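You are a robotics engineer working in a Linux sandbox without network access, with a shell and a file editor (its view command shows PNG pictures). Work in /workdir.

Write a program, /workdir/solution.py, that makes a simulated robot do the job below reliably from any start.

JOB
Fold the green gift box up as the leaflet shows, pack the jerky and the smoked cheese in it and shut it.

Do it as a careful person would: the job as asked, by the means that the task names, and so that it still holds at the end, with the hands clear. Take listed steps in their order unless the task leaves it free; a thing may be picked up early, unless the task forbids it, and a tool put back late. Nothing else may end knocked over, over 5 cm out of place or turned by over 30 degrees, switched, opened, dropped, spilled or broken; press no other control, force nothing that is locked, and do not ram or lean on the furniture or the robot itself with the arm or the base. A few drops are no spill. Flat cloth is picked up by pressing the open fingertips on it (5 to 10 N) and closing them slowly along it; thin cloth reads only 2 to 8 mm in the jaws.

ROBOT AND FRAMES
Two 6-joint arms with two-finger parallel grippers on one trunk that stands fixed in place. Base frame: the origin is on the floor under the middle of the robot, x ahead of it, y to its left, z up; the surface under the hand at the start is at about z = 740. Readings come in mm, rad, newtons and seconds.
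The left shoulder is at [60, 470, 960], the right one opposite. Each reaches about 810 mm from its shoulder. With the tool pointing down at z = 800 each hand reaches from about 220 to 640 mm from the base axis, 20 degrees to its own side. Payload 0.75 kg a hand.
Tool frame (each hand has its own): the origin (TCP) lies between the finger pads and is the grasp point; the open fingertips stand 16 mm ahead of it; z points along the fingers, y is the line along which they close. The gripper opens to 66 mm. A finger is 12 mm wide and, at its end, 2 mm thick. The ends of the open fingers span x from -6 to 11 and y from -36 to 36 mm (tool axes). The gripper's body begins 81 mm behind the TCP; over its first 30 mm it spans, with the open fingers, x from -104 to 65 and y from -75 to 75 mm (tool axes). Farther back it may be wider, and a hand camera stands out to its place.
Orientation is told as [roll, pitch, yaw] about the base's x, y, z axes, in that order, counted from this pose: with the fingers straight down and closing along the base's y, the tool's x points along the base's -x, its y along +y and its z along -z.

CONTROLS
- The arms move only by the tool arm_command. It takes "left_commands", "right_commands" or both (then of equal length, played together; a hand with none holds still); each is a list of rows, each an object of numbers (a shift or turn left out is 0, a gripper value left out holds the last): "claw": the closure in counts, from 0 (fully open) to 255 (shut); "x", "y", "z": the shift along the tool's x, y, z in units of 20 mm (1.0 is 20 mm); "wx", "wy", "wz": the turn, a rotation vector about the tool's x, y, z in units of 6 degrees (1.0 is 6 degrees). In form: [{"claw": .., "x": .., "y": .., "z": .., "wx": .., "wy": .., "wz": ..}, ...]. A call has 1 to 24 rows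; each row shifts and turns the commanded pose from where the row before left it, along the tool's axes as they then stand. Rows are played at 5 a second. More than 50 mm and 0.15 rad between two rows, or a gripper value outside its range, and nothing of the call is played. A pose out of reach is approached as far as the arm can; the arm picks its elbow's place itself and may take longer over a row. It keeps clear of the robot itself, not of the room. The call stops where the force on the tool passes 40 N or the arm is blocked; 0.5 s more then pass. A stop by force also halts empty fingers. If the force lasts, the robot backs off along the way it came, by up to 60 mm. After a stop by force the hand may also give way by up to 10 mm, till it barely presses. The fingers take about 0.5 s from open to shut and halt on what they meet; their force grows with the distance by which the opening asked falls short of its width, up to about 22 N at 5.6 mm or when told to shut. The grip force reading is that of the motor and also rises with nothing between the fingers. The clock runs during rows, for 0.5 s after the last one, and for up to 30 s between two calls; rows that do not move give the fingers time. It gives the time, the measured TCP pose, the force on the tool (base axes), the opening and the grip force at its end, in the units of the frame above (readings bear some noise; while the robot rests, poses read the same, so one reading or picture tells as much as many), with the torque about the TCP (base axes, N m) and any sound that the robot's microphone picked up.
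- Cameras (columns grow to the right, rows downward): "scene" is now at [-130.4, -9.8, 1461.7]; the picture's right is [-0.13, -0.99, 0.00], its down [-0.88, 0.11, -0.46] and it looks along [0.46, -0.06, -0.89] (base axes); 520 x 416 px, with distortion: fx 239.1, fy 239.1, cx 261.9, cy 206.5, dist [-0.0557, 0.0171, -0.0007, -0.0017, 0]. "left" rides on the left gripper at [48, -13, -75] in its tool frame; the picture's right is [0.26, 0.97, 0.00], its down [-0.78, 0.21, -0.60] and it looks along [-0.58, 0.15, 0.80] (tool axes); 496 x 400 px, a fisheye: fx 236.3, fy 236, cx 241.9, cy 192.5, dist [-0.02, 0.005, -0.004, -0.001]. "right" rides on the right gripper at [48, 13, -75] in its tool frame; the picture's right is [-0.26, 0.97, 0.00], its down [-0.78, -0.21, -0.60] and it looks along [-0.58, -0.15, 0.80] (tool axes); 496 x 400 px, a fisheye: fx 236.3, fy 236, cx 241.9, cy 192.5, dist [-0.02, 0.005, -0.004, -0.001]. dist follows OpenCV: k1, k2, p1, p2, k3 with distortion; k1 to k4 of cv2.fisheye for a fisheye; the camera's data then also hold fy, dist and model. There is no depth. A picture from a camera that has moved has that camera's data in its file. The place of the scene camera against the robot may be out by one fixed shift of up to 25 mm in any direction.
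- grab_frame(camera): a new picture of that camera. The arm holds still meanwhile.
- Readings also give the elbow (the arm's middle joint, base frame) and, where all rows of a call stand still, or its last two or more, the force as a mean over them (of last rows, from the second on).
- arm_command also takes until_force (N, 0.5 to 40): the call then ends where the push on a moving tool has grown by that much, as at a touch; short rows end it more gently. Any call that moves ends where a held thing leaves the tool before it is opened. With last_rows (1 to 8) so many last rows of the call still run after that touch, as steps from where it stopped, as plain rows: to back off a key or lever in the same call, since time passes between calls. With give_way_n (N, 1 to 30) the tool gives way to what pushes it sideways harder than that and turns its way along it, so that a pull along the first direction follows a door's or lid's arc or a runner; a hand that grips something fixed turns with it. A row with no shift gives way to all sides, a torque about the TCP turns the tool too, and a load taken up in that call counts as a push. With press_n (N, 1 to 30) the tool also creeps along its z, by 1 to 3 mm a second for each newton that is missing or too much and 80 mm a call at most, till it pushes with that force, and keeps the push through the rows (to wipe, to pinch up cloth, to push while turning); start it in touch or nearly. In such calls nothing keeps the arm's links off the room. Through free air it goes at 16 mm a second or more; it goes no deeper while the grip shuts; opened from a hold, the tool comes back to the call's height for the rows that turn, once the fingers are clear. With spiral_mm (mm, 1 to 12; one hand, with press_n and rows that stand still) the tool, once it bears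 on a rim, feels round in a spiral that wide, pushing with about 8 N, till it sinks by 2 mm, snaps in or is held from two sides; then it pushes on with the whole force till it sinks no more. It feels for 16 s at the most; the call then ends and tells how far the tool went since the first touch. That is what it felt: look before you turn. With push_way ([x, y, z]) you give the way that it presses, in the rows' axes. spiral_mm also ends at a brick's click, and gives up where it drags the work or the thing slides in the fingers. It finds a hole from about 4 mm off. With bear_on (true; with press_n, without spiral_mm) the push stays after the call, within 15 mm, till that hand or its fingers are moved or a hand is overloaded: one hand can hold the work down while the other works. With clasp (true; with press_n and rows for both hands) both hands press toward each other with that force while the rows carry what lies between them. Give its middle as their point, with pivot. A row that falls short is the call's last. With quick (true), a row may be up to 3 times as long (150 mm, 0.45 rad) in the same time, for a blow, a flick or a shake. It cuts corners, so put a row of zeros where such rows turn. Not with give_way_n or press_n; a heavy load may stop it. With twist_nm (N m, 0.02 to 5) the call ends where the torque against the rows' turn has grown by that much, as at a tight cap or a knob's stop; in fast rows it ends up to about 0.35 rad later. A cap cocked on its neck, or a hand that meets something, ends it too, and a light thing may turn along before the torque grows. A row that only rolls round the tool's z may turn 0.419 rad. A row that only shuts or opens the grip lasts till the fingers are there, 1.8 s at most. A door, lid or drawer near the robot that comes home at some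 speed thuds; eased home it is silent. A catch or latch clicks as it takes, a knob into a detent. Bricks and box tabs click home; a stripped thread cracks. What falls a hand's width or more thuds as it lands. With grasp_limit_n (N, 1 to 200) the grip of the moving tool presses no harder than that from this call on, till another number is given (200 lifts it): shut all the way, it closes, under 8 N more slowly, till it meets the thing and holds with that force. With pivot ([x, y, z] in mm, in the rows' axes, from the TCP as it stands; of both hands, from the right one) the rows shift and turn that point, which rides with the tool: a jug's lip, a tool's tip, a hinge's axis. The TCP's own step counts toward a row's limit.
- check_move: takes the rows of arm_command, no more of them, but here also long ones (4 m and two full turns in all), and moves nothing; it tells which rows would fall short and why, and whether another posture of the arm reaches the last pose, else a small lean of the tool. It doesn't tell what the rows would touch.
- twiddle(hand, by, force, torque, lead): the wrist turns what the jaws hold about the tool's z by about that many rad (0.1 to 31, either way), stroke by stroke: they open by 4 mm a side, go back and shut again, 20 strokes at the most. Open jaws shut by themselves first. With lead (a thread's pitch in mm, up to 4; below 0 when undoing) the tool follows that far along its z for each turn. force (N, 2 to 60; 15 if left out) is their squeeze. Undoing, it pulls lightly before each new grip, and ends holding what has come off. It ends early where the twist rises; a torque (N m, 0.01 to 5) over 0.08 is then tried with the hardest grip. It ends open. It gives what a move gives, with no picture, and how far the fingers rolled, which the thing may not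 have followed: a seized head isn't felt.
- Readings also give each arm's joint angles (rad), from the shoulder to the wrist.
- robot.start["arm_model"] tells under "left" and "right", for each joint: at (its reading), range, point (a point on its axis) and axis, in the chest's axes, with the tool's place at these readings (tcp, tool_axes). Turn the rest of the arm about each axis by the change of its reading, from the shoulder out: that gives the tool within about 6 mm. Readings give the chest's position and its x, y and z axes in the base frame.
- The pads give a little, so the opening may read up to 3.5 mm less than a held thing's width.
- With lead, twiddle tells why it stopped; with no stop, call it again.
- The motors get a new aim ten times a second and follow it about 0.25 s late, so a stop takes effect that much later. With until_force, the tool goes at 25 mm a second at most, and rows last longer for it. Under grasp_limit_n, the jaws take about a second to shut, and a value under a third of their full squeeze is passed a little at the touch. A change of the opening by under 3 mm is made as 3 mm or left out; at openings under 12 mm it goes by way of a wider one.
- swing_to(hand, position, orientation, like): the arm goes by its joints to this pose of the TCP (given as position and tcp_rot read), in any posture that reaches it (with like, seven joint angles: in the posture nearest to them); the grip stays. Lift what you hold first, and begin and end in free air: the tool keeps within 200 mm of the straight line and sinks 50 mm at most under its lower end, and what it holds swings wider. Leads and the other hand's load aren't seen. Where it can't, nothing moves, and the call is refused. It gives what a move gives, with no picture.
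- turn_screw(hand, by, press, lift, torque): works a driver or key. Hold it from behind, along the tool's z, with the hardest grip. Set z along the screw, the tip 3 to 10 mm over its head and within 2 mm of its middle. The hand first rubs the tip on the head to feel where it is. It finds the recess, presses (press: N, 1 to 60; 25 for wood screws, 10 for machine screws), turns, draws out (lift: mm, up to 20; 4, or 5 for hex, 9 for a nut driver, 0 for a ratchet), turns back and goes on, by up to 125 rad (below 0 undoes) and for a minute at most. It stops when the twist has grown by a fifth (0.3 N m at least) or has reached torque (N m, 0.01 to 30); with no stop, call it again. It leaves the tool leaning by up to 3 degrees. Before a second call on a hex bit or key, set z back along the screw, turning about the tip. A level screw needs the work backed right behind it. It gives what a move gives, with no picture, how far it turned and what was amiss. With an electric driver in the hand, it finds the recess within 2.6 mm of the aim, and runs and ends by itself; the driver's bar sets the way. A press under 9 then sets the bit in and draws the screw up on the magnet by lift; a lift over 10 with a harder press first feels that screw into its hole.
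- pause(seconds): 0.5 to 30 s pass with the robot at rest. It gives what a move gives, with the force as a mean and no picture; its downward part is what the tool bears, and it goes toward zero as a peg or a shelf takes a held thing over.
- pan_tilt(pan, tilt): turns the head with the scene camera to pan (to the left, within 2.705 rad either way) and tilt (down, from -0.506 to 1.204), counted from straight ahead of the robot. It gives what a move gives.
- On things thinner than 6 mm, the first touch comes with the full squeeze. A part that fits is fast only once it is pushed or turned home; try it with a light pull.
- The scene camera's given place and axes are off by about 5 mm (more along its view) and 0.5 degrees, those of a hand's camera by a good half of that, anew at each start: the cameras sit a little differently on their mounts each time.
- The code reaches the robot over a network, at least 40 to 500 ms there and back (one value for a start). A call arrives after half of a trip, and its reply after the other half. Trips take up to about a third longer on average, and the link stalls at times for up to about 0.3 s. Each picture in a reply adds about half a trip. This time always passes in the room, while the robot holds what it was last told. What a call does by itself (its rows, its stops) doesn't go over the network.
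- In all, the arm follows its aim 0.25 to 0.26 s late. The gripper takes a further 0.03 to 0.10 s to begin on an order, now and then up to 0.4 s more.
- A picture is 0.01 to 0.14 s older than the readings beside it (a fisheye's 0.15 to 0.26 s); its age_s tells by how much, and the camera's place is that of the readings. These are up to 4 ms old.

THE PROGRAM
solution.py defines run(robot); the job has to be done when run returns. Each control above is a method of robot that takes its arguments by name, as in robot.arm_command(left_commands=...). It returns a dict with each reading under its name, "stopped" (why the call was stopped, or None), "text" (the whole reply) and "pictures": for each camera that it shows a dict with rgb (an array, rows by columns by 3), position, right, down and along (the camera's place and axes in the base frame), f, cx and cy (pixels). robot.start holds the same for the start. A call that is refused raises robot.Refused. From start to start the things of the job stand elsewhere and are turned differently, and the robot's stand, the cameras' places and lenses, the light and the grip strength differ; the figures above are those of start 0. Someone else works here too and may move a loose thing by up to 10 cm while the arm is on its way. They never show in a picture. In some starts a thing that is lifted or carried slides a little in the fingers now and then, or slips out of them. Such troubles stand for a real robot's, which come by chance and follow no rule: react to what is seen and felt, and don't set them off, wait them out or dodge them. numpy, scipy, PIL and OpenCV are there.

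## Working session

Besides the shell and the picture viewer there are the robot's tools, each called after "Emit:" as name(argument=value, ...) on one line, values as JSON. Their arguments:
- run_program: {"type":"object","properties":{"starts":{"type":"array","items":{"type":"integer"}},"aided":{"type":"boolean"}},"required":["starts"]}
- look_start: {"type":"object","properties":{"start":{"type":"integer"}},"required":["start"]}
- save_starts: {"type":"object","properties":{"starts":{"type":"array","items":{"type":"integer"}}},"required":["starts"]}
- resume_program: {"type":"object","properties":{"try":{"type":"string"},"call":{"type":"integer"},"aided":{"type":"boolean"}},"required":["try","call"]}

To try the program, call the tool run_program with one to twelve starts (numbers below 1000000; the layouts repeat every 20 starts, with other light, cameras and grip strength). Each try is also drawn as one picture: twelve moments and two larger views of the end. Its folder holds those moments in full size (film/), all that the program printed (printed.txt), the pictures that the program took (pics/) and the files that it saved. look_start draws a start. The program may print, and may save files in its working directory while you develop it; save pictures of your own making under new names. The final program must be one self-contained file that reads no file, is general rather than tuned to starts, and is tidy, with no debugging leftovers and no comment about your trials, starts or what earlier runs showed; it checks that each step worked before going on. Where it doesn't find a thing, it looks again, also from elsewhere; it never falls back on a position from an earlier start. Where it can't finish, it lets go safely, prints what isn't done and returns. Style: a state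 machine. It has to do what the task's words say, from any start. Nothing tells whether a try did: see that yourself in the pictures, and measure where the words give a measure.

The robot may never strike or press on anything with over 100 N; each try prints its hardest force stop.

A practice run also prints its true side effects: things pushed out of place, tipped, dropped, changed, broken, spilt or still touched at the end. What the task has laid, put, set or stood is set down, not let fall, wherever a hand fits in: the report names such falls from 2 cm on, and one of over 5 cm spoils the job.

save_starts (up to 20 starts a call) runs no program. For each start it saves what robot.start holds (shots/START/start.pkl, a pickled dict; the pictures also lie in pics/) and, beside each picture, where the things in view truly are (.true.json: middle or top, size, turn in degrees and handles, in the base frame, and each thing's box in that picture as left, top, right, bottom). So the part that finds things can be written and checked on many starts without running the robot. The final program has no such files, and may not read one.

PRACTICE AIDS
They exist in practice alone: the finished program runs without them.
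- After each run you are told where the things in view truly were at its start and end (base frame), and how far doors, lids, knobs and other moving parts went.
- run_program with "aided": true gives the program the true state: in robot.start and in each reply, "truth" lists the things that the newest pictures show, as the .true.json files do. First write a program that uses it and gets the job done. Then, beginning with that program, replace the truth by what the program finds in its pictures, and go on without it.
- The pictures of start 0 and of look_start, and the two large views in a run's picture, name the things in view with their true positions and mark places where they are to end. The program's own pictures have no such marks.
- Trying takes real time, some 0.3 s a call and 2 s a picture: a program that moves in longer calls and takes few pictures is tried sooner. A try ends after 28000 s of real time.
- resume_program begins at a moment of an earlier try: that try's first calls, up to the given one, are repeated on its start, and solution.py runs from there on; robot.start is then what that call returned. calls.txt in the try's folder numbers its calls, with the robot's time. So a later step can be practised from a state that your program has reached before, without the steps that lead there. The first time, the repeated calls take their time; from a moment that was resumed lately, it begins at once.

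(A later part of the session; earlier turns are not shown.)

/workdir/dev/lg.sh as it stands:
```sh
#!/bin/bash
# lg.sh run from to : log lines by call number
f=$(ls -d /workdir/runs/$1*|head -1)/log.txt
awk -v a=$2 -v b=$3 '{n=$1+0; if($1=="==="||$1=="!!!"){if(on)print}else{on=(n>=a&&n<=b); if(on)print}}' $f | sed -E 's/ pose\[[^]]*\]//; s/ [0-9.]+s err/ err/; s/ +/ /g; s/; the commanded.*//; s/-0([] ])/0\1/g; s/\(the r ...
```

```bash
cd /workdir && sed -n 420,720p dev/parts/4_job.py
```

```text
        rig.go(self.right, [shifted(rig.here(self.right), vec(su * 40, -90, 40))], wait=0)

    # ---- the double front wall

    def hold_floor(self):
        """Has the left hand hold the box down at the place where the front wall is folded."""
        if not self.left.pressing:
            way = Way(vec(0, 22, CARD), leaning(90, 33, V), gap=0)
            self.make_room()
            self.bring_to(self.front_x, self.WALLS_Y, ["front", "inner"])
            self.rig.travel(self.left, shifted(way, 87 * Z), wait=0)
            self.rig.press(self.left, way, 24)

    def front_folds(self):
        """The front wall's angle and the inner wall's slope."""
        return self.box.angle("front"), sum(self.box.angle(hinge) for hinge in ("front", "top", "inner"))

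    def get_under_inner_wall(self):
        """Slips a fingertip under the low inner wall and lifts that until it lies along the finger.

        The card's edge sticks on the pad, so the finger goes deeper only as the wall rises.
        """
        rig, right, gap = self.rig, self.right, 58
        self.approach(right, Way(vec(-40, -240, 110), leaning(-90, 35, V), gap=OPEN), ["inner"])

        def skimming(v, z):
            return over_front(0, v, z, 50, gap)

        def under(front, reach, below, lean, gap, force=0):
            return over_front(*on_inner_wall(front, 3, 11, reach, CARD / 2 + below), lean, gap, force * rising(80 - front))

        rig.travel(right, skimming(-208, 50), wait=0)
        rig.go(right, [skimming(-208, 14), skimming(-206, 2)], 10)
        rig.go(right, [skimming(-196, 3.5), skimming(-184, 4.5), under(8, 38, 4.5, 49, gap, 2),
                       under(20, 30, 3.5, 46, gap, 2), under(30, 22, 0, 44, gap, 2)], 8)
        rig.go(right, [under(30, 22, 0, 44, g) for g in [*np.arange(gap - 11, 2, -11), 0]], wait=3, grasp_limit_n=200)

    def crease_front(self):
        """Creases the inner wall on the table and lifts the front wall by it."""
        rig, right = self.rig, self.right

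        def holding(front, slope, force=NO_FORCE, out=0, gap=None):
            return Way(on_inner_wall(front, 0, slope - front, reach + out, 0), leaning(-90, 90 - slope, V), force, gap)

        self.hold_floor()
        (front, slope), reach = self.front_folds(), 22
        if front > 25 and slope > 70:
            return
        if slope < 42:
            self.get_under_inner_wall()
        else:
            rig.travel(right, holding(front, slope, out=63, gap=36), wait=0)
            rig.go(right, [holding(front, slope)])
            rig.grip(right)
        if right.opening < 1:
            raise Trouble("the inner wall is not between the fingers")
        hinges = rig.felt(right) + np.arange(50.0)[:, None] * rig.here(right).axes[:, 2] - FRONT_HINGE * V - CARD / 2 * Z
        reach = np.clip(np.count_nonzero(np.hypot(*hinges[:, 1:].T) > 59.5), 18, 40)
        rig.go(right, [holding(15, 44), holding(0, 44), holding(0, 44, -10 * Z)], 10)
        rig.go(right, [holding(0, slope, -10 * Z) for slope in np.linspace(44, 98, 8)[1:]], angle=0.142)
        rig.pause(2)
        rig.go(right, [holding(f, 96, 3 * rising(90 - f), 5) for f in range(0, 71, 14)], 12)
        rig.pause(2)
        for hinge, angle in (("front", 36), ("top", 3), ("inner", 48)):
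            self.box.expect(hinge, angle, 3)
        if right.opening < 1:
            raise Trouble("the inner wall slipped out of the fingers")
        rig.go(right, [holding(52, 92, out=5), holding(34, 88, out=5)], 16, wait=0)
        rig.open(right, 27)
        rig.lift(right, 40)

    def roll_front(self):
        """Rolls the inner wall over the ears into the box and squeezes the double wall shut."""
        rig, right, u = self.rig, self.right, 64
        if not self.left.pressing:
            return ("crease_front",)

        def behind(v, z, lean, gap, force=NO_FORCE):
            return over_front(u, v, z, lean, gap, force, finger=1)

        def spanning(front, top, inner, lean, force, reach=36, pitch=0):
            point, normal = on_inner_wall(front, top, inner, reach), rising(270 - front)
            gap = (1.5 - (point - FRONT_HINGE * V - 1.5 * Z) @ normal) / -(leaning(-90, lean, V)[:, 1] @ normal)
            return over_front(u, *point[1:], lean, min(gap, OPEN), force, pitch, finger=1)

        rig.travel(right, behind(-165, 108, 35, 40), wait=0, grasp_limit_n=10)
        rig.go(right, [behind(-160, 80, 50, 46), behind(-150, 68, 55, 46)], 20)
        rig.go(right, [behind(-132, 70, 55, 46), behind(-105, 77, 55, 46, V), spanning(65, 4, 74, 54, 1.5 * V - Z),
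                       spanning(76, 5, 76, 46, 1.5 * V - 2 * Z), spanning(85, 8, 80, 35, V - 3 * Z)], 8)
        for hinge, angle in (("front", 52), ("top", 25), ("inner", 72)):
            self.box.expect(hinge, angle, 8)
        rig.go(right, [spanning(*folds, V - 7 * Z, 38, pitch) for *folds, pitch in (
            (88, 10, 102, 26, -1), (89, 12, 120, 18, -2), (90, 26, 124, 10, -5), (90, 44, 122, 4, -7))], 6)
        for height in (22, 20, 18, 18):
            rig.go(right, [astride_front(u, 20, 0, 4, -8)], wait=4, grasp_limit_n=200)
            if 5 < right.opening < 11:
                return
            rig.go(right, [over_front(u, -85, height, 0, min(right.opening + 8, 40), -7 * Z, -8)], wait=3)
        raise Trouble("the front wall does not close between the fingers")

    def latch_front(self):
        """Presses the wall's top down till the tabs click, while the right hand keeps the wall shut.

        That grip is eased until the inner wall slides in it. Tabs that miss their slots are
        relieved and squeezed over them again.
        """
        rig, left, right, clicks = self.rig, self.left, self.right, self.rig.clicks
        if not left.pressing:
            return ("crease_front",)
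        floor, aside, height = rig.here(left), Way(vec(-70, 50, 105), leaning(180, 2, -U)), rig.felt(right)[2]

        def on_top(z, force=0):
            return Way(vec(-72, -76, z), aside.axes, -force * Z, 0)

        def caging(gap, force):
            return astride_front(64, height, gap, force, -8)

        rig.go(right, [caging(0, 8)], wait=0)
        rig.lift(left, 80)
        rig.travel(left, aside, wait=0)
        rig.go(left, [shifted(on_top(80), -10 * U), on_top(70)])
        rig.go(left, [on_top(60)], 4)
        left.pressing = True
        for force in (26, 28, 30):
            rig.go_both([on_top(58.5, 12), on_top(57, 20), on_top(56, force)], [caging(0, 12)])
            for limit in (10, 7, 5, 3):
                if rig.clicks == clicks:
                    rig.go(right, [caging(0, limit + 2)], wait=3, grasp_limit_n=limit)
            rig.go(right, [caging(0, 3), caging(13, 3)], wait=3)
            if rig.clicks > clicks:
                rig.pause(3)
                break
            rig.go(left, [on_top(58.5, 6)])
            rig.go(right, [caging(0, 6)], wait=4, grasp_limit_n=200)
        rig.lift(left, 35)
        rig.go(left, [aside], wait=0)
        if rig.clicks == clicks:
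            rig.travel(left, shifted(floor, 87 * Z), wait=0)
            rig.press(left, floor, 24)
            rig.open(right, 40)
            raise Trouble("the tabs did not click")
        for hinge, angle in (("front", 90), ("top", 86), ("inner", 94)):
            self.box.expect(hinge, angle, 1)
        for su in (FAR, NEAR):
            for hinge in (("side", su), ("ear", su, FRONT)):
                self.box.expect(hinge, 89.5, 1)
        rig.go(left, [shifted(aside, vec(20, 70, 50))], wait=0)
        self.release_front()

    # ---- the back wall and the lid

    def clamp_front(self, down=14):
        """Holds the box by the middle of its front wall and presses it on the table."""
        rig, right = self.rig, self.right
        if not 5 < right.opening < 13:
            rig.travel(right, astride_front(10, 80, 36), wait=0)
            rig.go(right, [astride_front(10, 18, 36)])
            if not 5 < rig.grip(right) < 13:
                raise Trouble("the front wall is not between the fingers")
        rig.go(right, [astride_front(10, 18 - down / 7, 0, down)])

    def release_front(self):
        self.rig.open(self.right, 24)
        self.rig.lift(self.right, 80)

    def look_at_lid(self, unsure=("back",)):
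        self.approach(self.left, Way(vec(-60, 250, 230), facing(-40), gap=OPEN), unsure)

    def hold_box_at(self, y, x=None, unsure=("back",)):
        """Looks at the box and has the right hand hold it square at its place."""
        x = x or self.work_x
        self.look_at_lid(unsure)
        if not self.is_at(x, y):
            self.clamp_front(0)
            self.carry_by_front(x, y)
            self.look_at_lid()
        self.clamp_front()

    def raise_back(self):
        """Tips the box to get a finger under the lid, and lifts the back wall upright by it."""
        rig, left, right = self.rig, self.left, self.right
        self.hold_box_at(self.WALLS_Y)

        def under(back, lid, elevation):
            return by_finger(on_lid(back, lid, 285) - 1.5 * rising(elevation + 90), from_behind(elevation), OPEN, 1)

        rig.travel(left, Way(vec(0, 375, 125), from_behind(25), gap=OPEN), wait=0)
        tilt = np.clip(15 - 0.6 * self.box.angle("back"), 0, 15)
        rig.go(right, [astride_front(10, 18, 0, 5, tilt=tilt)], angle=0.06, wait=2)
        rig.go(left, [Way(vec(0, 345, 100), from_behind(25)), Way(vec(0, 285, 85), from_behind(25))])
        rig.go(right, [astride_front(10, 18, 0, 5), astride_front(10, 16, 0, 14)], angle=0.06)
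        rig.go(left, [under(*pose) for pose in (
            (12, 6, 35), (25, 14, 50), (40, 18, 62), (58, 18, 70), (72, 18, 76), (86, 18, 80))], 25)
        rig.pause(2)
        rig.go(left, [under(*pose) for pose in ((65, 10, 68), (45, 4, 55), (36, 0, 42))], 25, wait=0)
        rig.go(left, [shifted(rig.here(left), 70 * rising(45))], wait=0)
        self.box.expect("back", 38)
        self.box.expect("lid", 0, 2)
        self.look_at_lid(["back", "lid"])
        if self.box.angle("back") < 28:
            raise Trouble("the back wall has not stayed up")

    def fold_wing(self, su, top=156, slant=33):
        """Turns a wing in two grips; the second is slanted to keep the fingers off the lid."""
        rig, left, wing = self.rig, self.left, ("wing", su)
        self.hold_box_at(self.WALLS_Y, max(self.work_x, 358) if su == NEAR else self.work_x)
        back, lid, start = self.box.angle("back"), self.box.angle("lid"), self.box.angle(wing)
        along, normal = rising(back + lid), rising(back + lid + 90)

        def holding(angle, slanted=0, off=0, gap=None):
            out = cos(angle) * su * U + sin(angle) * normal
            wrist = cos(slanted * slant) * along + sin(slanted * slant) * out
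            point = on_lid(back, lid, 245 + 3 * slanted) + su * WING_HINGE * U + (35 - 2 * slanted) * out
            return Way(point + off * wrist, tool(-wrist, np.cross(out, along)), gap=gap)

        def pinch():
            if rig.grip(left) < 1:
                raise Trouble("a wing is not between the fingers")

        rig.travel(left, holding(start, off=100, gap=40), wait=0)
        rig.go(left, [holding(start)])
        if start < 70:
            pinch()
            rig.go(left, [holding(a) for a in [*np.arange(start + 8, 88, 8), 88, 80, 72]], angle=0.142, wait=0)
            start = 72
            self.box.expect(wing, 45, 15)
        rig.go(left, [holding(start, gap=14), holding(start), holding(start, 1)], angle=0.142, wait=0)
        pinch()
        rig.go(left, [holding(a, 1) for a in np.linspace(start, top, 12)[1:]], angle=0.142)
        rig.pause(4)
        rig.go(left, [holding(a, 1) for a in np.linspace(top, 90, 9)[1:]], angle=0.142, wait=0)
        rig.open(left, 24)
        rig.go(left, [holding(90, 1, 50), shifted(holding(90, 1, 50), 50 * along)], wait=0)
        self.box.expect(wing, 86)
        self.box.expect("flap", -15, 10)
        self.box.expect("back", back, 3)
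        self.box.expect("lid", lid, 4)
        self.look_at_lid([wing])
        if self.box.angle(wing) < 75:
            raise Trouble(f"a wing stands at only {self.box.angle(wing):.0f} degrees")

    def turn_flap(self, top=122, low=18):
        """Bends the flap over by its edge, with the lid laid back so that the hand can follow it."""
        rig, left = self.rig, self.left
        back, lid = self.box.angle("back"), self.box.angle("lid")
        start = np.clip(self.box.angle("flap"), -12, 140 - back - lid)

        def holding(back_wall, lid_fold, angle, off=0, gap=None):
            slope = back_wall + lid_fold + angle
            return Way(on_lid(back_wall, lid_fold, FLAP_HINGE) + (14 + off) * rising(slope), from_behind(slope), gap=gap)

        rig.travel(left, holding(back, lid, start, 70, 50), wait=0)
        rig.go(left, [holding(back, lid, start)])
        if rig.grip(left) < 1:
            raise Trouble("the flap is not between the fingers")
        if lid > 8:
            rig.go(left, [holding(*folds, start) for folds in np.linspace((back, lid), (30, -12), 10)[1:]], angle=0.142)
            back, lid = 30, 0
        rig.go(left, [holding(np.interp(a, [start, start + 85], [back, low]), lid, a)
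                      for a in np.linspace(start, top, 18)[1:]], angle=0.142)
        rig.pause(3)
        rig.go(left, [holding(np.interp(a, [68, top], [back, low]), lid, a) for a in np.linspace(top, 68, 7)[1:]],
               angle=0.142, wait=0)
        rig.open(left, 24)
        rig.go(left, [holding(back, lid, 68, 50)], wait=0)
        self.box.expect("flap", 68)
        self.box.expect("back", 33)

    def fold_flap(self):
        self.hold_box_at(self.WALLS_Y)
        if self.box.angle("flap") < 55:
            self.turn_flap()
            self.look_at_lid(["back", "lid", "flap"])
            if self.box.angle("flap") < 45:
                raise Trouble("the flap has not stayed up")
        self.carry_by_front(self.work_x, self.PACKING_Y)
        self.release_front()
        self.rest(self.left)

    # ---- the food

    def grasp_axes(self, place, upright=False):
        """The most upright tool axes, by pitch and roll, with which the right hand can take a pack."""
        point, along = vec(*place[:2], TABLE + 7), heading(place[2])
        along *= np.sign(along @ (self.right.chain.points[0] - point))
        across = np.cross(Z, along)
        for (pitch, roll), sign in product(self.LEANS[:1] if upright else self.LEANS, (1, -1)):
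            axes = turn(along, sign * roll) @ turn(across, pitch) @ tool(-Z, -across)
            if self.can_hold(point, axes):
                return axes
        return None

    def can_hold(self, point, axes):
        """Whether the right hand has room, reach and bend of the wrist to spare for a pose in the base frame."""
        outward = unit((point - self.right.chain.points[0]) * [1, 1, 0])
        body = point + np.array([(x, y, -97) for x in (-104, 65) for y in (-75, 75)]) @ axes.T
        joints = self.right.joints(point + 25 * outward, axes)
        return (np.all((body[:, 0] > PLATE_EDGE + 35) | (body[:, 2] > PLATE_TOP + 35))
                and joints is not None and abs(joints[3]) < 0.9 and joints[4] > 0.5)

    def search_table(self, name):
```

```bash
cd /workdir && sed -n 720,980p dev/parts/4_job.py
```

```text
    def search_table(self, name):
        """Finds a pack on the table with the scene camera, or else with the right hand's."""
        rig, corners = self.rig, ((220, -480), (740, 120))
        self.rest(self.right)
        score, place = self.box.find_pack(rig.picture("scene"), name, *corners)
        for way in (Way(vec(320, -280, 260), facing(30)), Way(vec(400, -150, 260), facing(-60))):
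            if score < 0.27:
                rig.use(vec(0, 0, 0))
                rig.travel(self.right, way)
                rig.pause(0.5)
                score, place = self.box.find_pack(rig.picture("right"), name, *corners)
        if score < 0.27:
            raise Trouble(f"the {name} is not to be seen")
        return place

    def close_look(self, name, place):
        """Looks at a pack from close by and at a slant, against the glare of its film."""
        rig, right, best = self.rig, self.right, (0.27, None)
        rig.use(vec(0, 0, 0))
        for swing in (0, 60, -60):
            inward = unit((right.chain.points[0] - vec(*place[:2], 0)) * [1, 1, 0])
            azimuth = np.degrees(np.arctan2(-inward[1], -inward[0])) + swing
            spot = vec(*place[:2], 75) - 70 * heading(azimuth)
            spot += inward * max(0, np.linalg.norm((spot - right.chain.points[0])[:2]) - 560)
            rig.travel(right, Way(np.maximum(spot, [260, -450, 0]), facing(azimuth), gap=OPEN))
            rig.pause(0.5)
            found = self.box.find_pack(rig.picture("right"), name, place[:2] - 120, place[:2] + 120)
            if found[0] > best[0] and np.linalg.norm(found[1][:2] - place[:2]) > 25:
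                place, best = found[1], found
                continue
            best = max(best, found, key=lambda f: f[0])
            if best[0] > 0.55:
                break
        if best[1] is None:
            raise Trouble(f"the {name} is not where it was")
        return best[1]

    def pick(self, name, place, axes):
        rig, right = self.rig, self.right
        rig.use(vec(0, 0, 0))
        way = Way(vec(*place[:2], 7 + abs(axes[2, 1]) * 25), axes, gap=OPEN)
        rig.travel(right, shifted(way, 60 * Z), wait=0)
        rig.go(right, [shifted(way, 25 * Z), way], 20, wait=2)
        if not -5 < rig.grip(right, 6, wait=7) - PACKS[name].width < 10:
            raise Trouble(f"the {name} is not between the fingers")
        rig.go(right, [shifted(way, 32 * Z)._replace(gap=0)], 15, wait=0, carrying=True)
        return way.point[2]

    def put(self, name, way):
        """Lowers the held pack onto what is under a way and lets it go."""
        rig, right, width = self.rig, self.right, PACKS[name].width
        if right.opening < width - 6:
            raise Trouble(f"the {name} has slipped out of the fingers")
        rig.go(right, [shifted(way, 18 * Z)], 20, wait=0, carrying=True)
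        rig.go(right, [way._replace(force=-2 * Z)], 6, carrying=True)
        rig.open(right, width + 9)
        rig.lift(right, 85)

    def pull_in(self, name, place):
        """Draws a pack that lies too far off nearer. Only steep fingertips stick on its film."""
        rig, right, shoulder = self.rig, self.right, self.right.chain.points[0] * [1, 1, 0]
        spot = min(footprint(PACKS[name], place, -15, -15), key=lambda point: np.linalg.norm(point - shoulder))
        inward = unit(shoulder - spot)
        rig.use(vec(0, 0, 0))
        for lean in (20, 30, 36, 40, 44):
            way = Way(spot + PACKS[name].height * Z, tool(-sin(lean) * inward - cos(lean) * Z, -inward), gap=0)
            if right.joints(*rig.to_base(shifted(way, -8 * inward))) is not None:
                break
        else:
            way = shifted(way, 5 * inward)
        rig.travel(right, shifted(way, 30 * inward + 45 * Z))
        rig.press(right, way, 3)
        right.pressing = False
        rig.go(right, [shifted(rig.here(right), 70 * inward)._replace(force=-3 * Z)], 5)
        rig.lift(right, 60)

    def in_the_way(self, name, place):
        """Whether a pack lies where the box or the hands will have to go."""
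        x, y, _ = footprint(PACKS[name], place, 5, 5).T
        front, work = self.front_x, self.work_x
        zones = ((-255, front - 60, front + 30), (-230, front - 80, front + 75), (-175, front - 100, work + 100),
                 (-130, front - 130, work + 130), (-40, 0, work + 190))
        return any(np.any((y > right) & (x > near) & (x < far)) for right, near, far in zones)

    def set_aside(self, name, place):
        """Moves a pack to the nearest bare spot where it is out of the way and easy to take."""
        rig, pack = self.rig, PACKS[name]
        for _ in range(4):
            self.rest(self.right)
            view = rig.picture("scene")
            place = self.close_look(name, place)
            axes = self.grasp_axes(place)
            if axes is not None:
                break
            self.pull_in(name, place)
            place = self.search_table(name)
        else:
            raise Trouble(f"the {name} is out of reach")
        bare, camera = view.woody & (view.light > -0.4) & (view.yellow < 0.14), self.box.camera(view, self.box.x)[:2]
        yaw = np.degrees(np.arctan2(axes[0, 1], -axes[1, 1]))
        spots = [vec(x, y, yaw + twist) for x in range(300, 521, 15) for y in range(-400, -159, 15)
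                 for twist in (0, 45, -45)]
        for spot in sorted(spots, key=lambda s: np.linalg.norm(s - [*place[:2], yaw])):
            points = footprint(pack, spot, 12, 30)
            off = (points - vec(*place[:2], 0)) @ turn(Z, place[2])
            own = np.all(np.abs(off[:, :2]) < vec(pack.length, pack.width) / 2 + 16, 1)
            free = own | (view.sample(bare, view.project(points + TABLE * Z, *camera)) > 0.5)
            turned = turn(Z, spot[2] - yaw) @ axes
            if (free.all() and not self.in_the_way(name, spot + [0, 8, 0])
                    and self.can_hold(vec(*spot[:2], TABLE + 7), turned)
                    and self.grasp_axes(spot, upright=True) is not None):
                way = Way(vec(*spot[:2], self.pick(name, place, axes) + 0.5), turned)
                rig.travel(self.right, shifted(way, 32 * Z), wait=0, carrying=True)
                self.put(name, way)
                return spot
        raise Trouble(f"there is no bare spot for the {name}")

    def make_room(self):
        for name in PACKS:
            place = self.search_table(name)
            if self.in_the_way(name, place):
                self.set_aside(name, place)
        self.rest(self.right)

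    def look_inside(self):
        """Looks into the open box with the right hand and tells where each pack lies in it."""
        rig = self.rig
        rig.use(self.box.pose)
        self.approach(self.right, Way(vec(0, -115, 130), facing(90, -90, -5), gap=OPEN), ["back"])
        view, middle, inside = self.rig.last_view, self.box.pose[:2], {}
        for name in PACKS:
            score, place = self.box.find_pack(view, name, middle - 70, middle + 70)
            if score > 0.2:
                inside[name] = place
        return inside

    def lies_well(self, name, place):
        """Whether a pack in the box leaves room for the wings and the flap."""
        u, v, _ = ((footprint(PACKS[name], place) - vec(*self.box.pose[:2], 0)) @ turn(Z, self.box.pose[2])).T
        return np.abs(u).max() < 75 and -64 < v.min() and v.max() < 80

    def pack(self, name):
        rig, right = self.rig, self.right
        place = self.look_inside().get(name)
        if place is None:
            place = self.search_table(name)
            if self.grasp_axes(place, upright=True) is None:
                place = self.set_aside(name, place)
            place = self.close_look(name, place)
        elif self.lies_well(name, place):
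            return
        axes = self.grasp_axes(place, upright=True)
        if axes is None:
            raise Trouble(f"the {name} is out of reach")
        height = self.pick(name, place, axes)
        self.box.observe(rig.picture("scene"))
        rig.use(self.box.pose)
        way, here = Way(vec(PACKS[name].slot, 6, height + CARD + 0.5), tool(-Z, -U)), rig.here(right)
        if here.point[1] < -175:
            rig.travel(right, Way(vec(here.point[0], -175, here.point[2]), here.axes), wait=0, carrying=True)
        rig.go(right, [shifted(rig.here(right), 40 * Z)], wait=0, carrying=True)
        rig.travel(right, shifted(way, 68 * Z), carrying=True)
        self.put(name, way)
        place = self.look_inside().get(name)
        if place is None or not self.lies_well(name, place):
            raise Trouble(f"the {name} does not lie as it should in the box")

    # ---- shutting the box

    def tuck_flap(self, wide):
        """Pushes the flap in while the lid stands ajar, lowers both, and feels whether it went in."""
        rig, left, right, lower = self.rig, self.left, self.right, np.linspace(wide, 13, 5)[1:]

        def tucking(ajar, flap, off=0, force=0):
            slope = 180 - ajar + flap
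            point = on_lid(90, 90 - ajar, FLAP_HINGE) + 25 * rising(slope) - (2.5 + off) * rising(slope + 90)
            return over_front(*point, 58, 0, force * rising(slope + 90), 4)

        rig.go(left, [against_lid(wide, 3 * rising(270 - wide))], 4)
        rig.go(right, [tucking(wide, 60, 22), tucking(wide, 66)], 10)
        rig.go_both([against_lid(wide, -3 * Z - push * V) for push in (2, 4)],
                    [tucking(wide, 85, 0, 3), tucking(wide, 102, 0, 4), tucking(wide, 116, 0, 5)], 5, wait=2)
        rig.go_both([against_lid(ajar, -4 * Z - 4 * V) for ajar in lower],
                    [tucking(ajar, min(94 + ajar, 116), 0, 5) for ajar in lower], 10, wait=2)
        given_way = rig.felt(right)[1] - rig.here(right).point[1]
        rig.go_both([against_lid(13, -4 * Z)], [tucking(13, 100, 5), tucking(13, 100, 35)], 12)
        return given_way > 3

    def shut_lid(self):
        """The left hand brings the lid over, the right one backs the box and then tucks the flap in."""
        rig, left, right = self.rig, self.left, self.right
        self.hold_box_at(self.PACKING_Y, unsure=["back", "lid", "flap"])
        if self.box.angle("flap") < 30:
            return ("fold_flap",)

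        def bearing(*angles):
            return [against_lid(ajar, 3 * rising(270 - ajar)) for ajar in angles]

        def backing(z, lean, gap, force=0):
            return over_front(10, -83.5, z, lean, gap, force * V, 4)

        rig.travel(left, behind_lid(320, 150, 30), wait=0)
        rig.go(left, [behind_lid(280, 88, 25), behind_lid(215, 82, 25)])
        rig.go(left, [behind_lid(165, 100, 22), behind_lid(125, 112, 15), against_lid(84, -V)], 15)
        rig.go(right, [astride_front(10, 18, 0), backing(22, 0, 18), backing(38, 0, 18, 2), backing(39, 15, 20, 2),
                       backing(40, 32, 24, 3), backing(42, 48, 26, 3)], wait=0)
        rig.go(left, bearing(74, 64, 56), 8)
        rig.go(left, bearing(48, 44), 5)
        rig.go(right, [over_front(10, -92, 52, 50, 26, pitch=4), over_front(0, -125, 75, 58, 0, pitch=4)], wait=0)
        rig.go(left, bearing(36), 5, wait=0)
        if not any(self.tuck_flap(ajar) for ajar in (24, 30, 35)):
            raise Trouble("the flap does not go in behind the front wall")
        rig.go(left, [against_lid(7, -4 * Z)], wait=2)
        self.box.expect("back", 90, 1)
        self.box.expect("lid", 85, 4)
        self.box.expect("flap", 92, 2)
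        for su in (FAR, NEAR):
            self.box.expect(("wing", su), 88, 1)
            self.box.expect(("ear", su, BACK), 89.5, 1)

    def press_lid(self):
        """Presses the lid and the front wall's top down flush, and sees that they stay so."""
        rig, right, axes = self.rig, self.right, leaning(-90, 30, V)
        rig.travel(right, Way(vec(0, -100, 120), axes, gap=0), wait=0)
        rig.go(right, [Way(vec(0, -58, 105), axes), Way(vec(0, -60, 70), axes, -2 * Z)])
        rig.lift(self.left, 60)
        self.rest(self.left)
        aim = 64
        for _ in range(5):
            rig.go(right, [Way(vec(0, -60, aim), axes, -4 * Z)], 4, wait=3)
            proud = rig.felt(right)[2] - 56.5
            if proud < 1:
                break
            aim -= min(0.8 * proud + 0.5, 5)
        rig.lift(right, 50)
        self.box.expect("lid", 90, 3)
        if self.lid_gap() > 20:
            return ("shut_lid",)
        on_wall = Way(vec(0, -77, 56), tool(-Z, -U), gap=0)
        rig.travel(right, shifted(on_wall, 40 * Z), wait=0)
        rig.press(right, on_wall, 24)
        rig.pause(3)
        rig.lift(right, 50)
        if self.lid_gap() > 4:
            raise Trouble("the lid is not down")
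        self.rest(right)

    def lid_gap(self):
        """Looks by how many degrees the lid stands ajar."""
        self.look(self.right, Way(vec(-28, -215, 135), facing(90, -90, 10), gap=OPEN), ["back", "lid", "flap"])
        return 180 - self.box.angle("back") - self.box.angle("lid")


def run(robot):
    Job(robot).run()
```

Emit:
resume_program(try="060_start28", call=713, aided=true)

```text
start 28: the program ran to its end; ended at 1691 s after 169 calls; force stops 1, the hardest at 40 N; side effects: none; picture: runs/061_start28/film.png
truly, at the start (base frame, mm): green gift box middle [442.0, -16.0, 741.0], turned 12.0 degrees; jerky middle [332.0, -260.0, 750.0], turned 179.0 degrees; green gift box inside top [442.0, -14.0, 743.0], turned 12.0 degrees; smoked cheese middle [609.0, -287.0, 751.0], turned -98.0 degrees; green gift box left back ear middle [309.0, 65.0, 741.0], turned to 0.0 degrees (shut 90.0, open 0.0); green gift box back wall middle [419.0, 90.0, 741.0], turned to -0.0 degrees (shut 90.0, open 0.0); green gift box left side middle [332.0, -40.0, 741.0], turned to -0.0 degrees (shut 90.0, open 0.0); green gift box left lid wing middle [296.0, 172.0, 741.0], turned to 0.0 degrees (shut 90.0, open 0.0); green gift box lid middle [397.0, 191.0, 741.0], turned to 0.0 degrees (shut 90.0, open 0.0); green gift box right back ear middle [530.0, 113.0, 741.0], turned to 0.0 degrees (shut 90.0, open 0.0); green gift box right lid wing middle [496.0, 216.0, 741.0], turned to 0.0 degrees (shut 90.0, open 0.0); green gift box left front ear middle [355.0, -145.0, 741.0], turned to -0.0 degrees (shut 90.0, open 0.0); green gift box right side middle [553.0, 8.0, 741.0], turned to -0.0 degrees (shut 90.0, open 0.0); green gift box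 lid flap middle [376.0, 287.0, 741.0], turned to 0.0 degrees (shut 90.0, open 0.0); green gift box front wall middle [465.0, -122.0, 741.0], turned to -0.0 degrees (shut 90.0, open 0.0); green gift box inner wall middle [478.0, -179.0, 741.0], turned to -0.0 degrees (shut 90.0, open 0.0)
truly, at the end (base frame, mm): green gift box middle [367.0, 21.0, 741.0], turned 1.0 degrees; jerky middle [335.0, 34.0, 753.0], turned -89.0 degrees; green gift box inside top [367.0, 23.0, 743.0], turned 1.0 degrees; smoked cheese middle [396.0, 42.0, 754.0], turned -89.0 degrees; green gift box lid flap middle [364.0, 271.0, 868.0], turned to 62.1 degrees (shut 90.0, open 0.0); green gift box left lid wing middle [277.0, 205.0, 816.0], turned to 74.3 degrees (shut 90.0, open 0.0); green gift box lid middle [365.0, 215.0, 799.0], turned to 28.1 degrees (shut 90.0, open 0.0); breaker points middle [433.0, -513.0, 748.0], turned -90.0 degrees; green gift box right lid wing middle [447.0, 206.0, 817.0], turned to 88.5 degrees (shut 90.0, open 0.0); green gift box wall top middle [367.0, -57.0, 795.0], turned to 87.2 degrees (shut 90.0, open 0.0); green gift box front wall middle [367.0, -61.0, 768.0], turned to 89.5 degrees (shut 90.0, open 0.0); green gift box inner wall middle [367.0, -54.0, 769.0], turned to 92.0 degrees (shut 90.0, open 0.0); condenser middle [508.0, -513.0, 748.0], turned -90.0 degrees; green gift box back wall middle [366.0, 129.0, 746.0], turned to 10.3 degrees (shut 90.0, open 0.0); green gift box left back ear middle [308.0, 99.0, 768.0], turned to 89.5 degrees (shut 90.0, open 0.0); green gift box left side middle [280.0, 20.0, 768.0], turned to 89.3 degrees (shut 90.0, open 0.0)
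truly, parts that move: green gift box left back ear turns from 90 (shut) to 0 (open) degrees: 0 at the start, 0 to 89.5 on the way, 89.5 at the end; green gift box back wall turns from 90 (shut) to 0 (open) degrees: -0 at the start, -0 to 88.6 on the way, 10.3 at the end; green gift box left side turns from 90 (shut) to 0 (open) degrees: -0 at the start, -0 to 89.4 on the way, 89.3 at the end; green gift box left lid wing turns from 90 (shut) to 0 (open) degrees: 0 at the start, 0 to 83.5 on the way, 74.3 at the end; green gift box lid turns from 90 (shut) to 0 (open) degrees: 0 at the start, 0 to 79.3 on the way, 28.1 at the end; green gift box right back ear turns from 90 (shut) to 0 (open) degrees: 0 at the start, 0 to 89.5 on the way, 89.5 at the end; green gift box right lid wing turns from 90 (shut) to 0 (open) degrees: 0 at the start, 0 to 88.5 on the way, 88.5 at the end; green gift box left front ear turns from 90 (shut) to 0 (open) degrees: -0 at the start, -0 to -0 on the way, -0 at the end
@ 751 shut_lid: the move was stopped: stopped in row 4 (right hand): the force on the tool passed its limit at 40 N (the readings are from after the stop); the commanded pose is now the measured one
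@ 804 fold_flap: the box does not lie still
@ 822 fold_flap: the box is not to be seen
@ 836 fold_flap: the box is not to be seen
@ 846 fold_flap: the right hand cannot reach [415. 168. 820.]
@ 857 fold_flap: the box is not to be seen
@ 868 fold_flap: the box is not to be seen
Not done: fold_flap, pack smoked cheese, pack jerky, shut_lid, press_lid
```

```bash
cd /workdir && dev/lg.sh 061_start28 713 830 260
```

```text
714 look:963 l[-59 249 228] e[1 -1 -2] F[-4 6 -2] o66 box[-7 -4 1 0 0]
716 LOOK left True n231 s0.84 err[11.8 0.5 -0.2] T=86~1/78 I=94~1/102 B=11~1/10 Lid=26~2/29 Fl=48~1/61
717 clamp_front:1415 r[11 -81 79] e[1 -3 -1] F[1 -1 3] o36 box[-12 -1 1 0 0]
718 clamp_front:1416 r[9 -78 17] e[-1 0 -1] F[1 0 3] o36 box[-12 -1 1 0 0]
719 clamp_front:1417 r[8 -79 16] e[-2 -1 -2] F[0 -4 3] o8 box[-12 -4 1 0 0] Lid=30
720 clamp_front:1419 r[8 -79 16] e[-2 -1 0] F[-1 -4 19] o8 box[-12 -4 1 0 0]
721 shut_lid:1761 l[1 337 122] e[1 1 1] F[2 1 3] o66 box[-12 -4 1 0 0]
722 shut_lid:1762 l[0 228 52] e[0 -1 0] F[-4 2 5] o66 box[-12 -4 1 0 0] Lid=36
723 shut_lid:1763 l[0 83 98] e[0 -1 9] F[-8 9 12] o64 box[-12 -4 1 0 0] B=73 Lid=51 Lw=80
724 shut_lid:1764 r[5 -74 49] e[-5 1 -2] F[0 -3 3] o26 box[-14 -5 6 -1 3] B=79 Lid=49
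725 shut_lid:1766 l[1 67 89] e[1 -4 12] F[-3 7 6] o65 box[-14 -5 6 -1 3]
726 shut_lid:1767 l[3 62 88] e[3 -5 18] F[-6 11 11] o66 box[-13 -5 1 -1 0] B=82
727 shut_lid:1768 r[-1 -124 75] e[-1 1 0] F[5 3 -6] o0 box[-13 -5 1 -1 0] Lw=77
728 shut_lid:1769 l[5 56 89] e[5 -9 23] F[-5 9 12] o66 box[-11 -12 1 0 0]
729 tuck_flap:1738 l[6 56 77] e[6 -6 18] F[-8 12 17] o66 box[-8 -27 1 1 0]
730 tuck_flap:1739 r[1 -78 103] e[1 0 1] F[-5 -4 4] o0 box[-7 -27 1 1 0] B=84 Lid=46
731 tuck_flap:1740 l[7 53 77] e[7 -9 18] F[-3 10 16] o66 r[-13 -47 96] e[-13 13 4] F[-5 -5 4] o0 box[-7 -28 1 1 0]
732 tuck_flap:1742 l[7 47 76] e[7 -11 26] F[-5 14 24] o66 r[-15 -53 69] e[-15 15 5] F[2 2 3] o0 box[-7 -33 1 1 0]
733 tuck_flap:1745 l[7 47 75] e[7 -12 26] F[-5 6 22] o66 r[0 -105 65] e[0 1 0] F[5 5 -6] o0 box[-7 -33 1 1 0]
734 shut_lid:1772 l[8 46 75] e[8 -11 31] F[-12 13 29] o66 box[-7 -33 1 1 0] B=87
=== press_lid () call 734 t=1452
735 press_lid:1783 r[0 -98 119] e[0 2 -1] F[0 -1 -5] o0 box[-7 -33 1 1 0] Lid=43 Lw=74
736 press_lid:1784 r[3 -65 66] e[3 -5 -4] F[1 0 5] o0 box[-7 -33 1 1 0] Fl=104
737 press_lid:1785 l[8 45 75] e[8 -13 31] F[-10 11 25] o66 box[-6 -33 1 1 0]
738 press_lid:1785 l[1 56 104] e[1 -1 -1] F[0 1 -7] o66 box[-7 -34 1 1 0] B=78 Lid=50 Fl=72
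739 rest:955 l[370 53 108] e[0 0 -2] F[0 0 -6] o66 box[363 -38 1 1 0]
740 rest:956 l[290 420 219] e[0 0 -1] F[5 -2 2] o66 box[363 -38 1 1 0]
741 press_lid:1789 r[1 -65 57] e[1 -5 -7] F[2 1 3] o0 box[-7 -34 1 1 0] Fl=81
742 press_lid:1794 r[1 -66 57] e[1 -6 -7] F[-1 -3 0] o0 box[-7 -34 1 1 0]
743 press_lid:1794 r[4 -62 113] e[4 -2 -1] F[0 -1 -6] o0 box[-7 -34 1 1 0] B=45 Lid=46 Fl=65
744 look:963 r[-29 -214 135] e[-1 1 0] F[3 5 -3] o66 box[-7 -34 1 1 0]
746 LOOK right True n192 s0.81 err[ 7. 3.6 -0.1] T=86~1/77 I=94~1/102 B=21~2/45 Lid=79~2/46 Fl=23~5/65 Lw=88~1/74
=== shut_lid () call 746 t=1470
747 look:963 l[-60 249 229] e[0 -1 -1] F[-6 5 -3] o66 box[-7 -3 1 0 0]
749 LOOK left True n61 s0.86 err[ 14.5 -13.6 -0. ] T=86~1/77 I=94~1/102 B=21~2/45 Lid=80~2/46 Fl=2~3/65 Lw=88~1/74
750 clamp_front:1415 r[10 -79 80] e[0 -1 0] F[-5 -7 2] o36 box[-14 14 1 0 0]
751 clamp_front:1416 r[22 -66 58] e[12 12 40] F[0 0 4] o35 box[-5 25 1 0 0] T=91 I=89 stopped in row 4 (right hand): the force on the tool passed its limit at 40 N 
!!! TROUBLE the move was stopped: stopped in row 4 (right hand): the force on the tool passed its limit at 40 N 
752 draw_back:946 r[23 -65 59] e[1 1 1] F[1 0 0] o47 box[-5 25 1 0 0]
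753 draw_back:948 r[13 -70 115] e[0 -1 -3] F[1 0 -6] o66 box[-5 25 1 0 0]
754 let_go:935 box[-5 25 1 0 0]
755 rest:956 r[310 -320 198] e[0 0 -2] F[5 5 0] o66 box[372 -27 1 1 0]
756 draw_back:946 l[-67 265 230] e[0 0 0] F[-1 1 -2] o66 box[-5 25 1 0 0]
757 let_go:935 box[-5 25 1 0 0]
758 rest:956 l[289 420 219] e[-1 0 -1] F[6 -2 2] o66 box[372 -27 1 1 0]
=== shut_lid () call 758 t=1495
759 look:963 l[-60 249 228] e[0 -1 -2] F[-6 6 -3] o66 box[-5 25 1 0 0]
761 LOOK left True n84 s0.74 err[14.5 1.7 0.5] T=86~1/90 I=94~1/89 B=25~1/45 Lid=78~2/46 Fl=12~3/65 Lw=88~1/74
762 look:963 l[-59 250 229] e[1 0 -1] F[6 -6 2] o66 box[-15 -1 1 -1 0]
764 LOOK left True n76 s0.87 err[ 7.9 -1.7 -2. ] T=86~1/90 I=94~1/89 B=27~2/45 Lid=76~2/46 Fl=2~3/65 Lw=89~1/74
765 clamp_front:1415 r[8 -79 80] e[-2 0 0] F[-6 -8 0] o36 box[-8 2 1 2 0]
766 clamp_front:1416 r[9 -77 18] e[-1 1 0] F[2 0 3] o36 box[-8 2 1 2 0]
767 clamp_front:1417 r[9 -77 18] e[-1 1 0] F[1 2 6] o8 box[-8 -1 1 2 0]
768 clamp_front:1419 r[9 -77 18] e[-1 1 0] F[3 1 5] o8 box[-8 -1 1 2 0]
769 carry_by_front:1100 r[9 -77 18] e[-1 1 0] F[2 2 6] o8 box[-8 -1 1 2 0]
770 carry_by_front:1102 r[12 -80 18] e[2 -1 0] F[-6 -10 3] o8 box[-2 -4 1 0 0]
771 look:963 l[-61 249 231] e[-1 -1 1] F[6 -6 1] o66 box[-2 -4 1 0 0]
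773 LOOK left True n64 s0.83 err[13.2 -4.3 0. ] T=86~1/90 I=94~1/91 B=25~2/44 Lid=76~1/46 Fl=2~2/65 Lw=89~1/74
774 clamp_front:1419 r[1 -71 18] e[-9 8 2] F[-9 -6 20] o8 box[-12 5 1 0 0]
=== fold_flap () call 774 t=1521
775 look:963 l[-61 250 230] e[-1 0 0] F[-6 4 -3] o66 box[-12 5 1 0 0]
777 LOOK left True n85 s0.82 err[ 7.8 12.5 -2.1] T=86~1/90 I=94~1/91 B=30~2/44 Lid=75~1/46 Fl=1~2/65 Lw=89~1/74
778 clamp_front:1419 r[12 -82 18] e[2 -3 0] F[-5 -8 4] o8 box[-3 -7 2 0 0]
779 carry_by_front:1100 r[12 -81 18] e[2 -3 0] F[-3 -7 3] o8 box[-3 -6 1 0 0]
780 carry_by_front:1102 r[13 -83 18] e[3 -4 0] F[-7 -11 2] o8 box[-1 -7 1 0 0]
781 look:963 l[-61 250 230] e[-1 0 0] F[6 -5 2] o66 box[-1 -7 1 0 0]
783 LOOK left True n64 s0.88 err[ 7.5 -2.6 0.4] T=86~1/90 I=94~1/91 B=26~1/44 Lid=75~1/46 Fl=1~1/65 Lw=90~1/74
784 clamp_front:1419 r[5 -74 18] e[-5 4 2] F[-1 1 6] o8 box[-8 2 1 0 0]
785 turn_flap:1511 l[2 81 256] e[2 1 -1] F[-9 12 -5] o50 box[-8 2 1 0 0]
786 turn_flap:1512 l[0 94 190] e[0 -1 1] F[9 -11 1] o50 box[-8 2 1 0 0]
787 turn_flap:1513 l[1 95 193] e[1 -1 4] F[6 -10 2] o2 box[-8 1 1 0 0] B=24 Lid=79 Fl=-1
788 turn_flap:1516 l[0 277 105] e[0 1 1] F[-8 0 4] o2 box[-8 1 1 0 0] B=0 Lid=38 Fl=-9
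789 turn_flap:1516 l[1 290 82] e[1 4 3] F[-6 4 7] o2 box[-8 -1 1 0 0] Lid=29
790 turn_flap:1518 l[0 267 78] e[0 -4 1] F[-4 4 2] o2 box[-9 -1 1 1 0] Lid=22 Fl=95
791 turn_flap:1518 l[-1 262 74] e[-1 -5 0] F[-5 2 1] o2 box[-9 -1 1 1 0] Fl=116
793 turn_flap:1521 l[1 258 120] e[1 0 1] F[6 -7 -3] o2 box[-8 -1 1 1 0] B=10 Fl=63
794 turn_flap:1523 l[0 258 120] e[0 0 1] F[2 -1 0] o24 box[-8 -1 1 1 0] Lid=27
795 turn_flap:1524 l[0 252 168] e[0 1 0] F[0 0 -4] o24 box[-8 -1 1 1 0]
796 look:963 l[-60 250 231] e[0 0 1] F[6 -4 2] o66 box[-8 -1 1 1 0]
798 LOOK left True n220 s0.67 err[ 6.3 168.2 -0.3] T=86~1/90 I=94~1/91 B=0~5/10 Lid=106~5/27 Fl=105~8/62 Lw=90~1/74
799 look:963 l[-60 250 232] e[0 0 2] F[6 -2 2] o66 box[-8 -168 1 0 0]
801 LOOK left True n67 s0.64 err[ 52.9 234.6 -0.2] T=86~1/90 I=94~1/91 B=7~3/10 Lid=118~6/27 Fl=107~4/62 Lw=90~1/74
802 look:963 l[-59 251 231] e[1 1 1] F[-6 -1 -2] o66 box[-56 -234 1 0 0]
804 LOOK left True n60 s0.80 err[ 0.6 214.9 -5.3] T=87~1/90 I=95~1/91 B=-2~4/10 Lid=114~7/28 Fl=109~3/62 Lw=90~1/74
!!! TROUBLE the box does not lie still
805 draw_back:946 l[-29 268 231] e[2 1 1] F[-5 -1 -1] o66 box[16 -214 1 5 0]
806 let_go:935 box[16 -214 1 5 0]
807 rest:956 l[290 421 219] e[0 1 -1] F[6 0 2] o66 box[367 25 1 1 0]
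808 draw_back:946 r[37 -293 14] e[-3 -3 -2] F[2 4 -4] o24 box[16 -218 1 5 0] T=87 I=92
809 draw_back:948 r[35 -291 76] e[1 -1 0] F[0 0 -5] o44 box[16 -218 1 5 0]
810 let_go:935 box[16 -218 1 5 0]
811 rest:955 r[377 -59 107] e[0 -1 -3] F[0 0 -5] o44 box[367 21 1 1 0]
812 rest:956 r[310 -319 200] e[0 1 0] F[5 4 -1] o66 box[367 21 1 1 0]
=== fold_flap () call 812 t=1593
813 look:963 l[-62 251 229] e[-2 1 -1] F[-5 -3 -4] o66 box[16 -218 1 5 0]
815 LOOK left True n72 s0.73 err[ 55.4 221.1 -0.6] B=-1~4/10 Lid=114~6/28 Fl=108~3/62 Lw=90~1/74
816 look:963 l[-61 249 229] e[-1 -1 -1] F[-6 1 -2] o66 box[-57 -221 1 1 0]
818 LOOK left True n70 s0.86 err[ 2. 216.8 -6.1] I=95~1/92 B=1~3/10 Lid=114~5/28 Fl=108~3/62 Lw=90~1/74
819 look:963 l[-60 248 230] e[0 -2 0] F[7 -1 1] o66 box[17 -216 1 6 0]
821 LOOK left False n10 s0.62 err[ 2. 216.8 -6.1] I=95~1/92 B=1~8/10 Lid=114~5/28 Fl=108~3/62 Lw=90~1/74
822 LOOK scene False n108 s0.20 err[ 2. 216.8 -6.1] I=95~1/92 B=1~8/10 Lid=114~5/28 Fl=108~3/62 Lw=90~1/74
!!! TROUBLE the box is not to be seen
823 draw_back:946 l[-61 249 230] e[-1 -1 0] F[4 -1 0] o66 box[17 -216 1 6 0]
824 let_go:935 box[17 -216 1 6 0]
825 rest:956 l[290 421 219] e[0 1 -1] F[6 0 2] o66 box[367 21 1 1 0]
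826 draw_back:946 r[-11 -562 200] e[-2 -1 0] F[2 2 0] o66 box[17 -216 1 6 0]
827 draw_back:948 r[-8 -560 258] e[1 0 -2] F[-1 2 -5] o66 box[17 -216 1 6 0]
828 let_go:935 box[17 -216 1 6 0]
829 rest:956 r[308 -320 199] e[-2 0 -1] F[1 -1 3] o66 box[367 21 1 1 0]
=== fold_flap () call 829 t=1618
830 look:963 l[-61 248 229] e[-1 -2 -1] F[-7 -3 -3] o66 box[17 -216 1 6 0]
```

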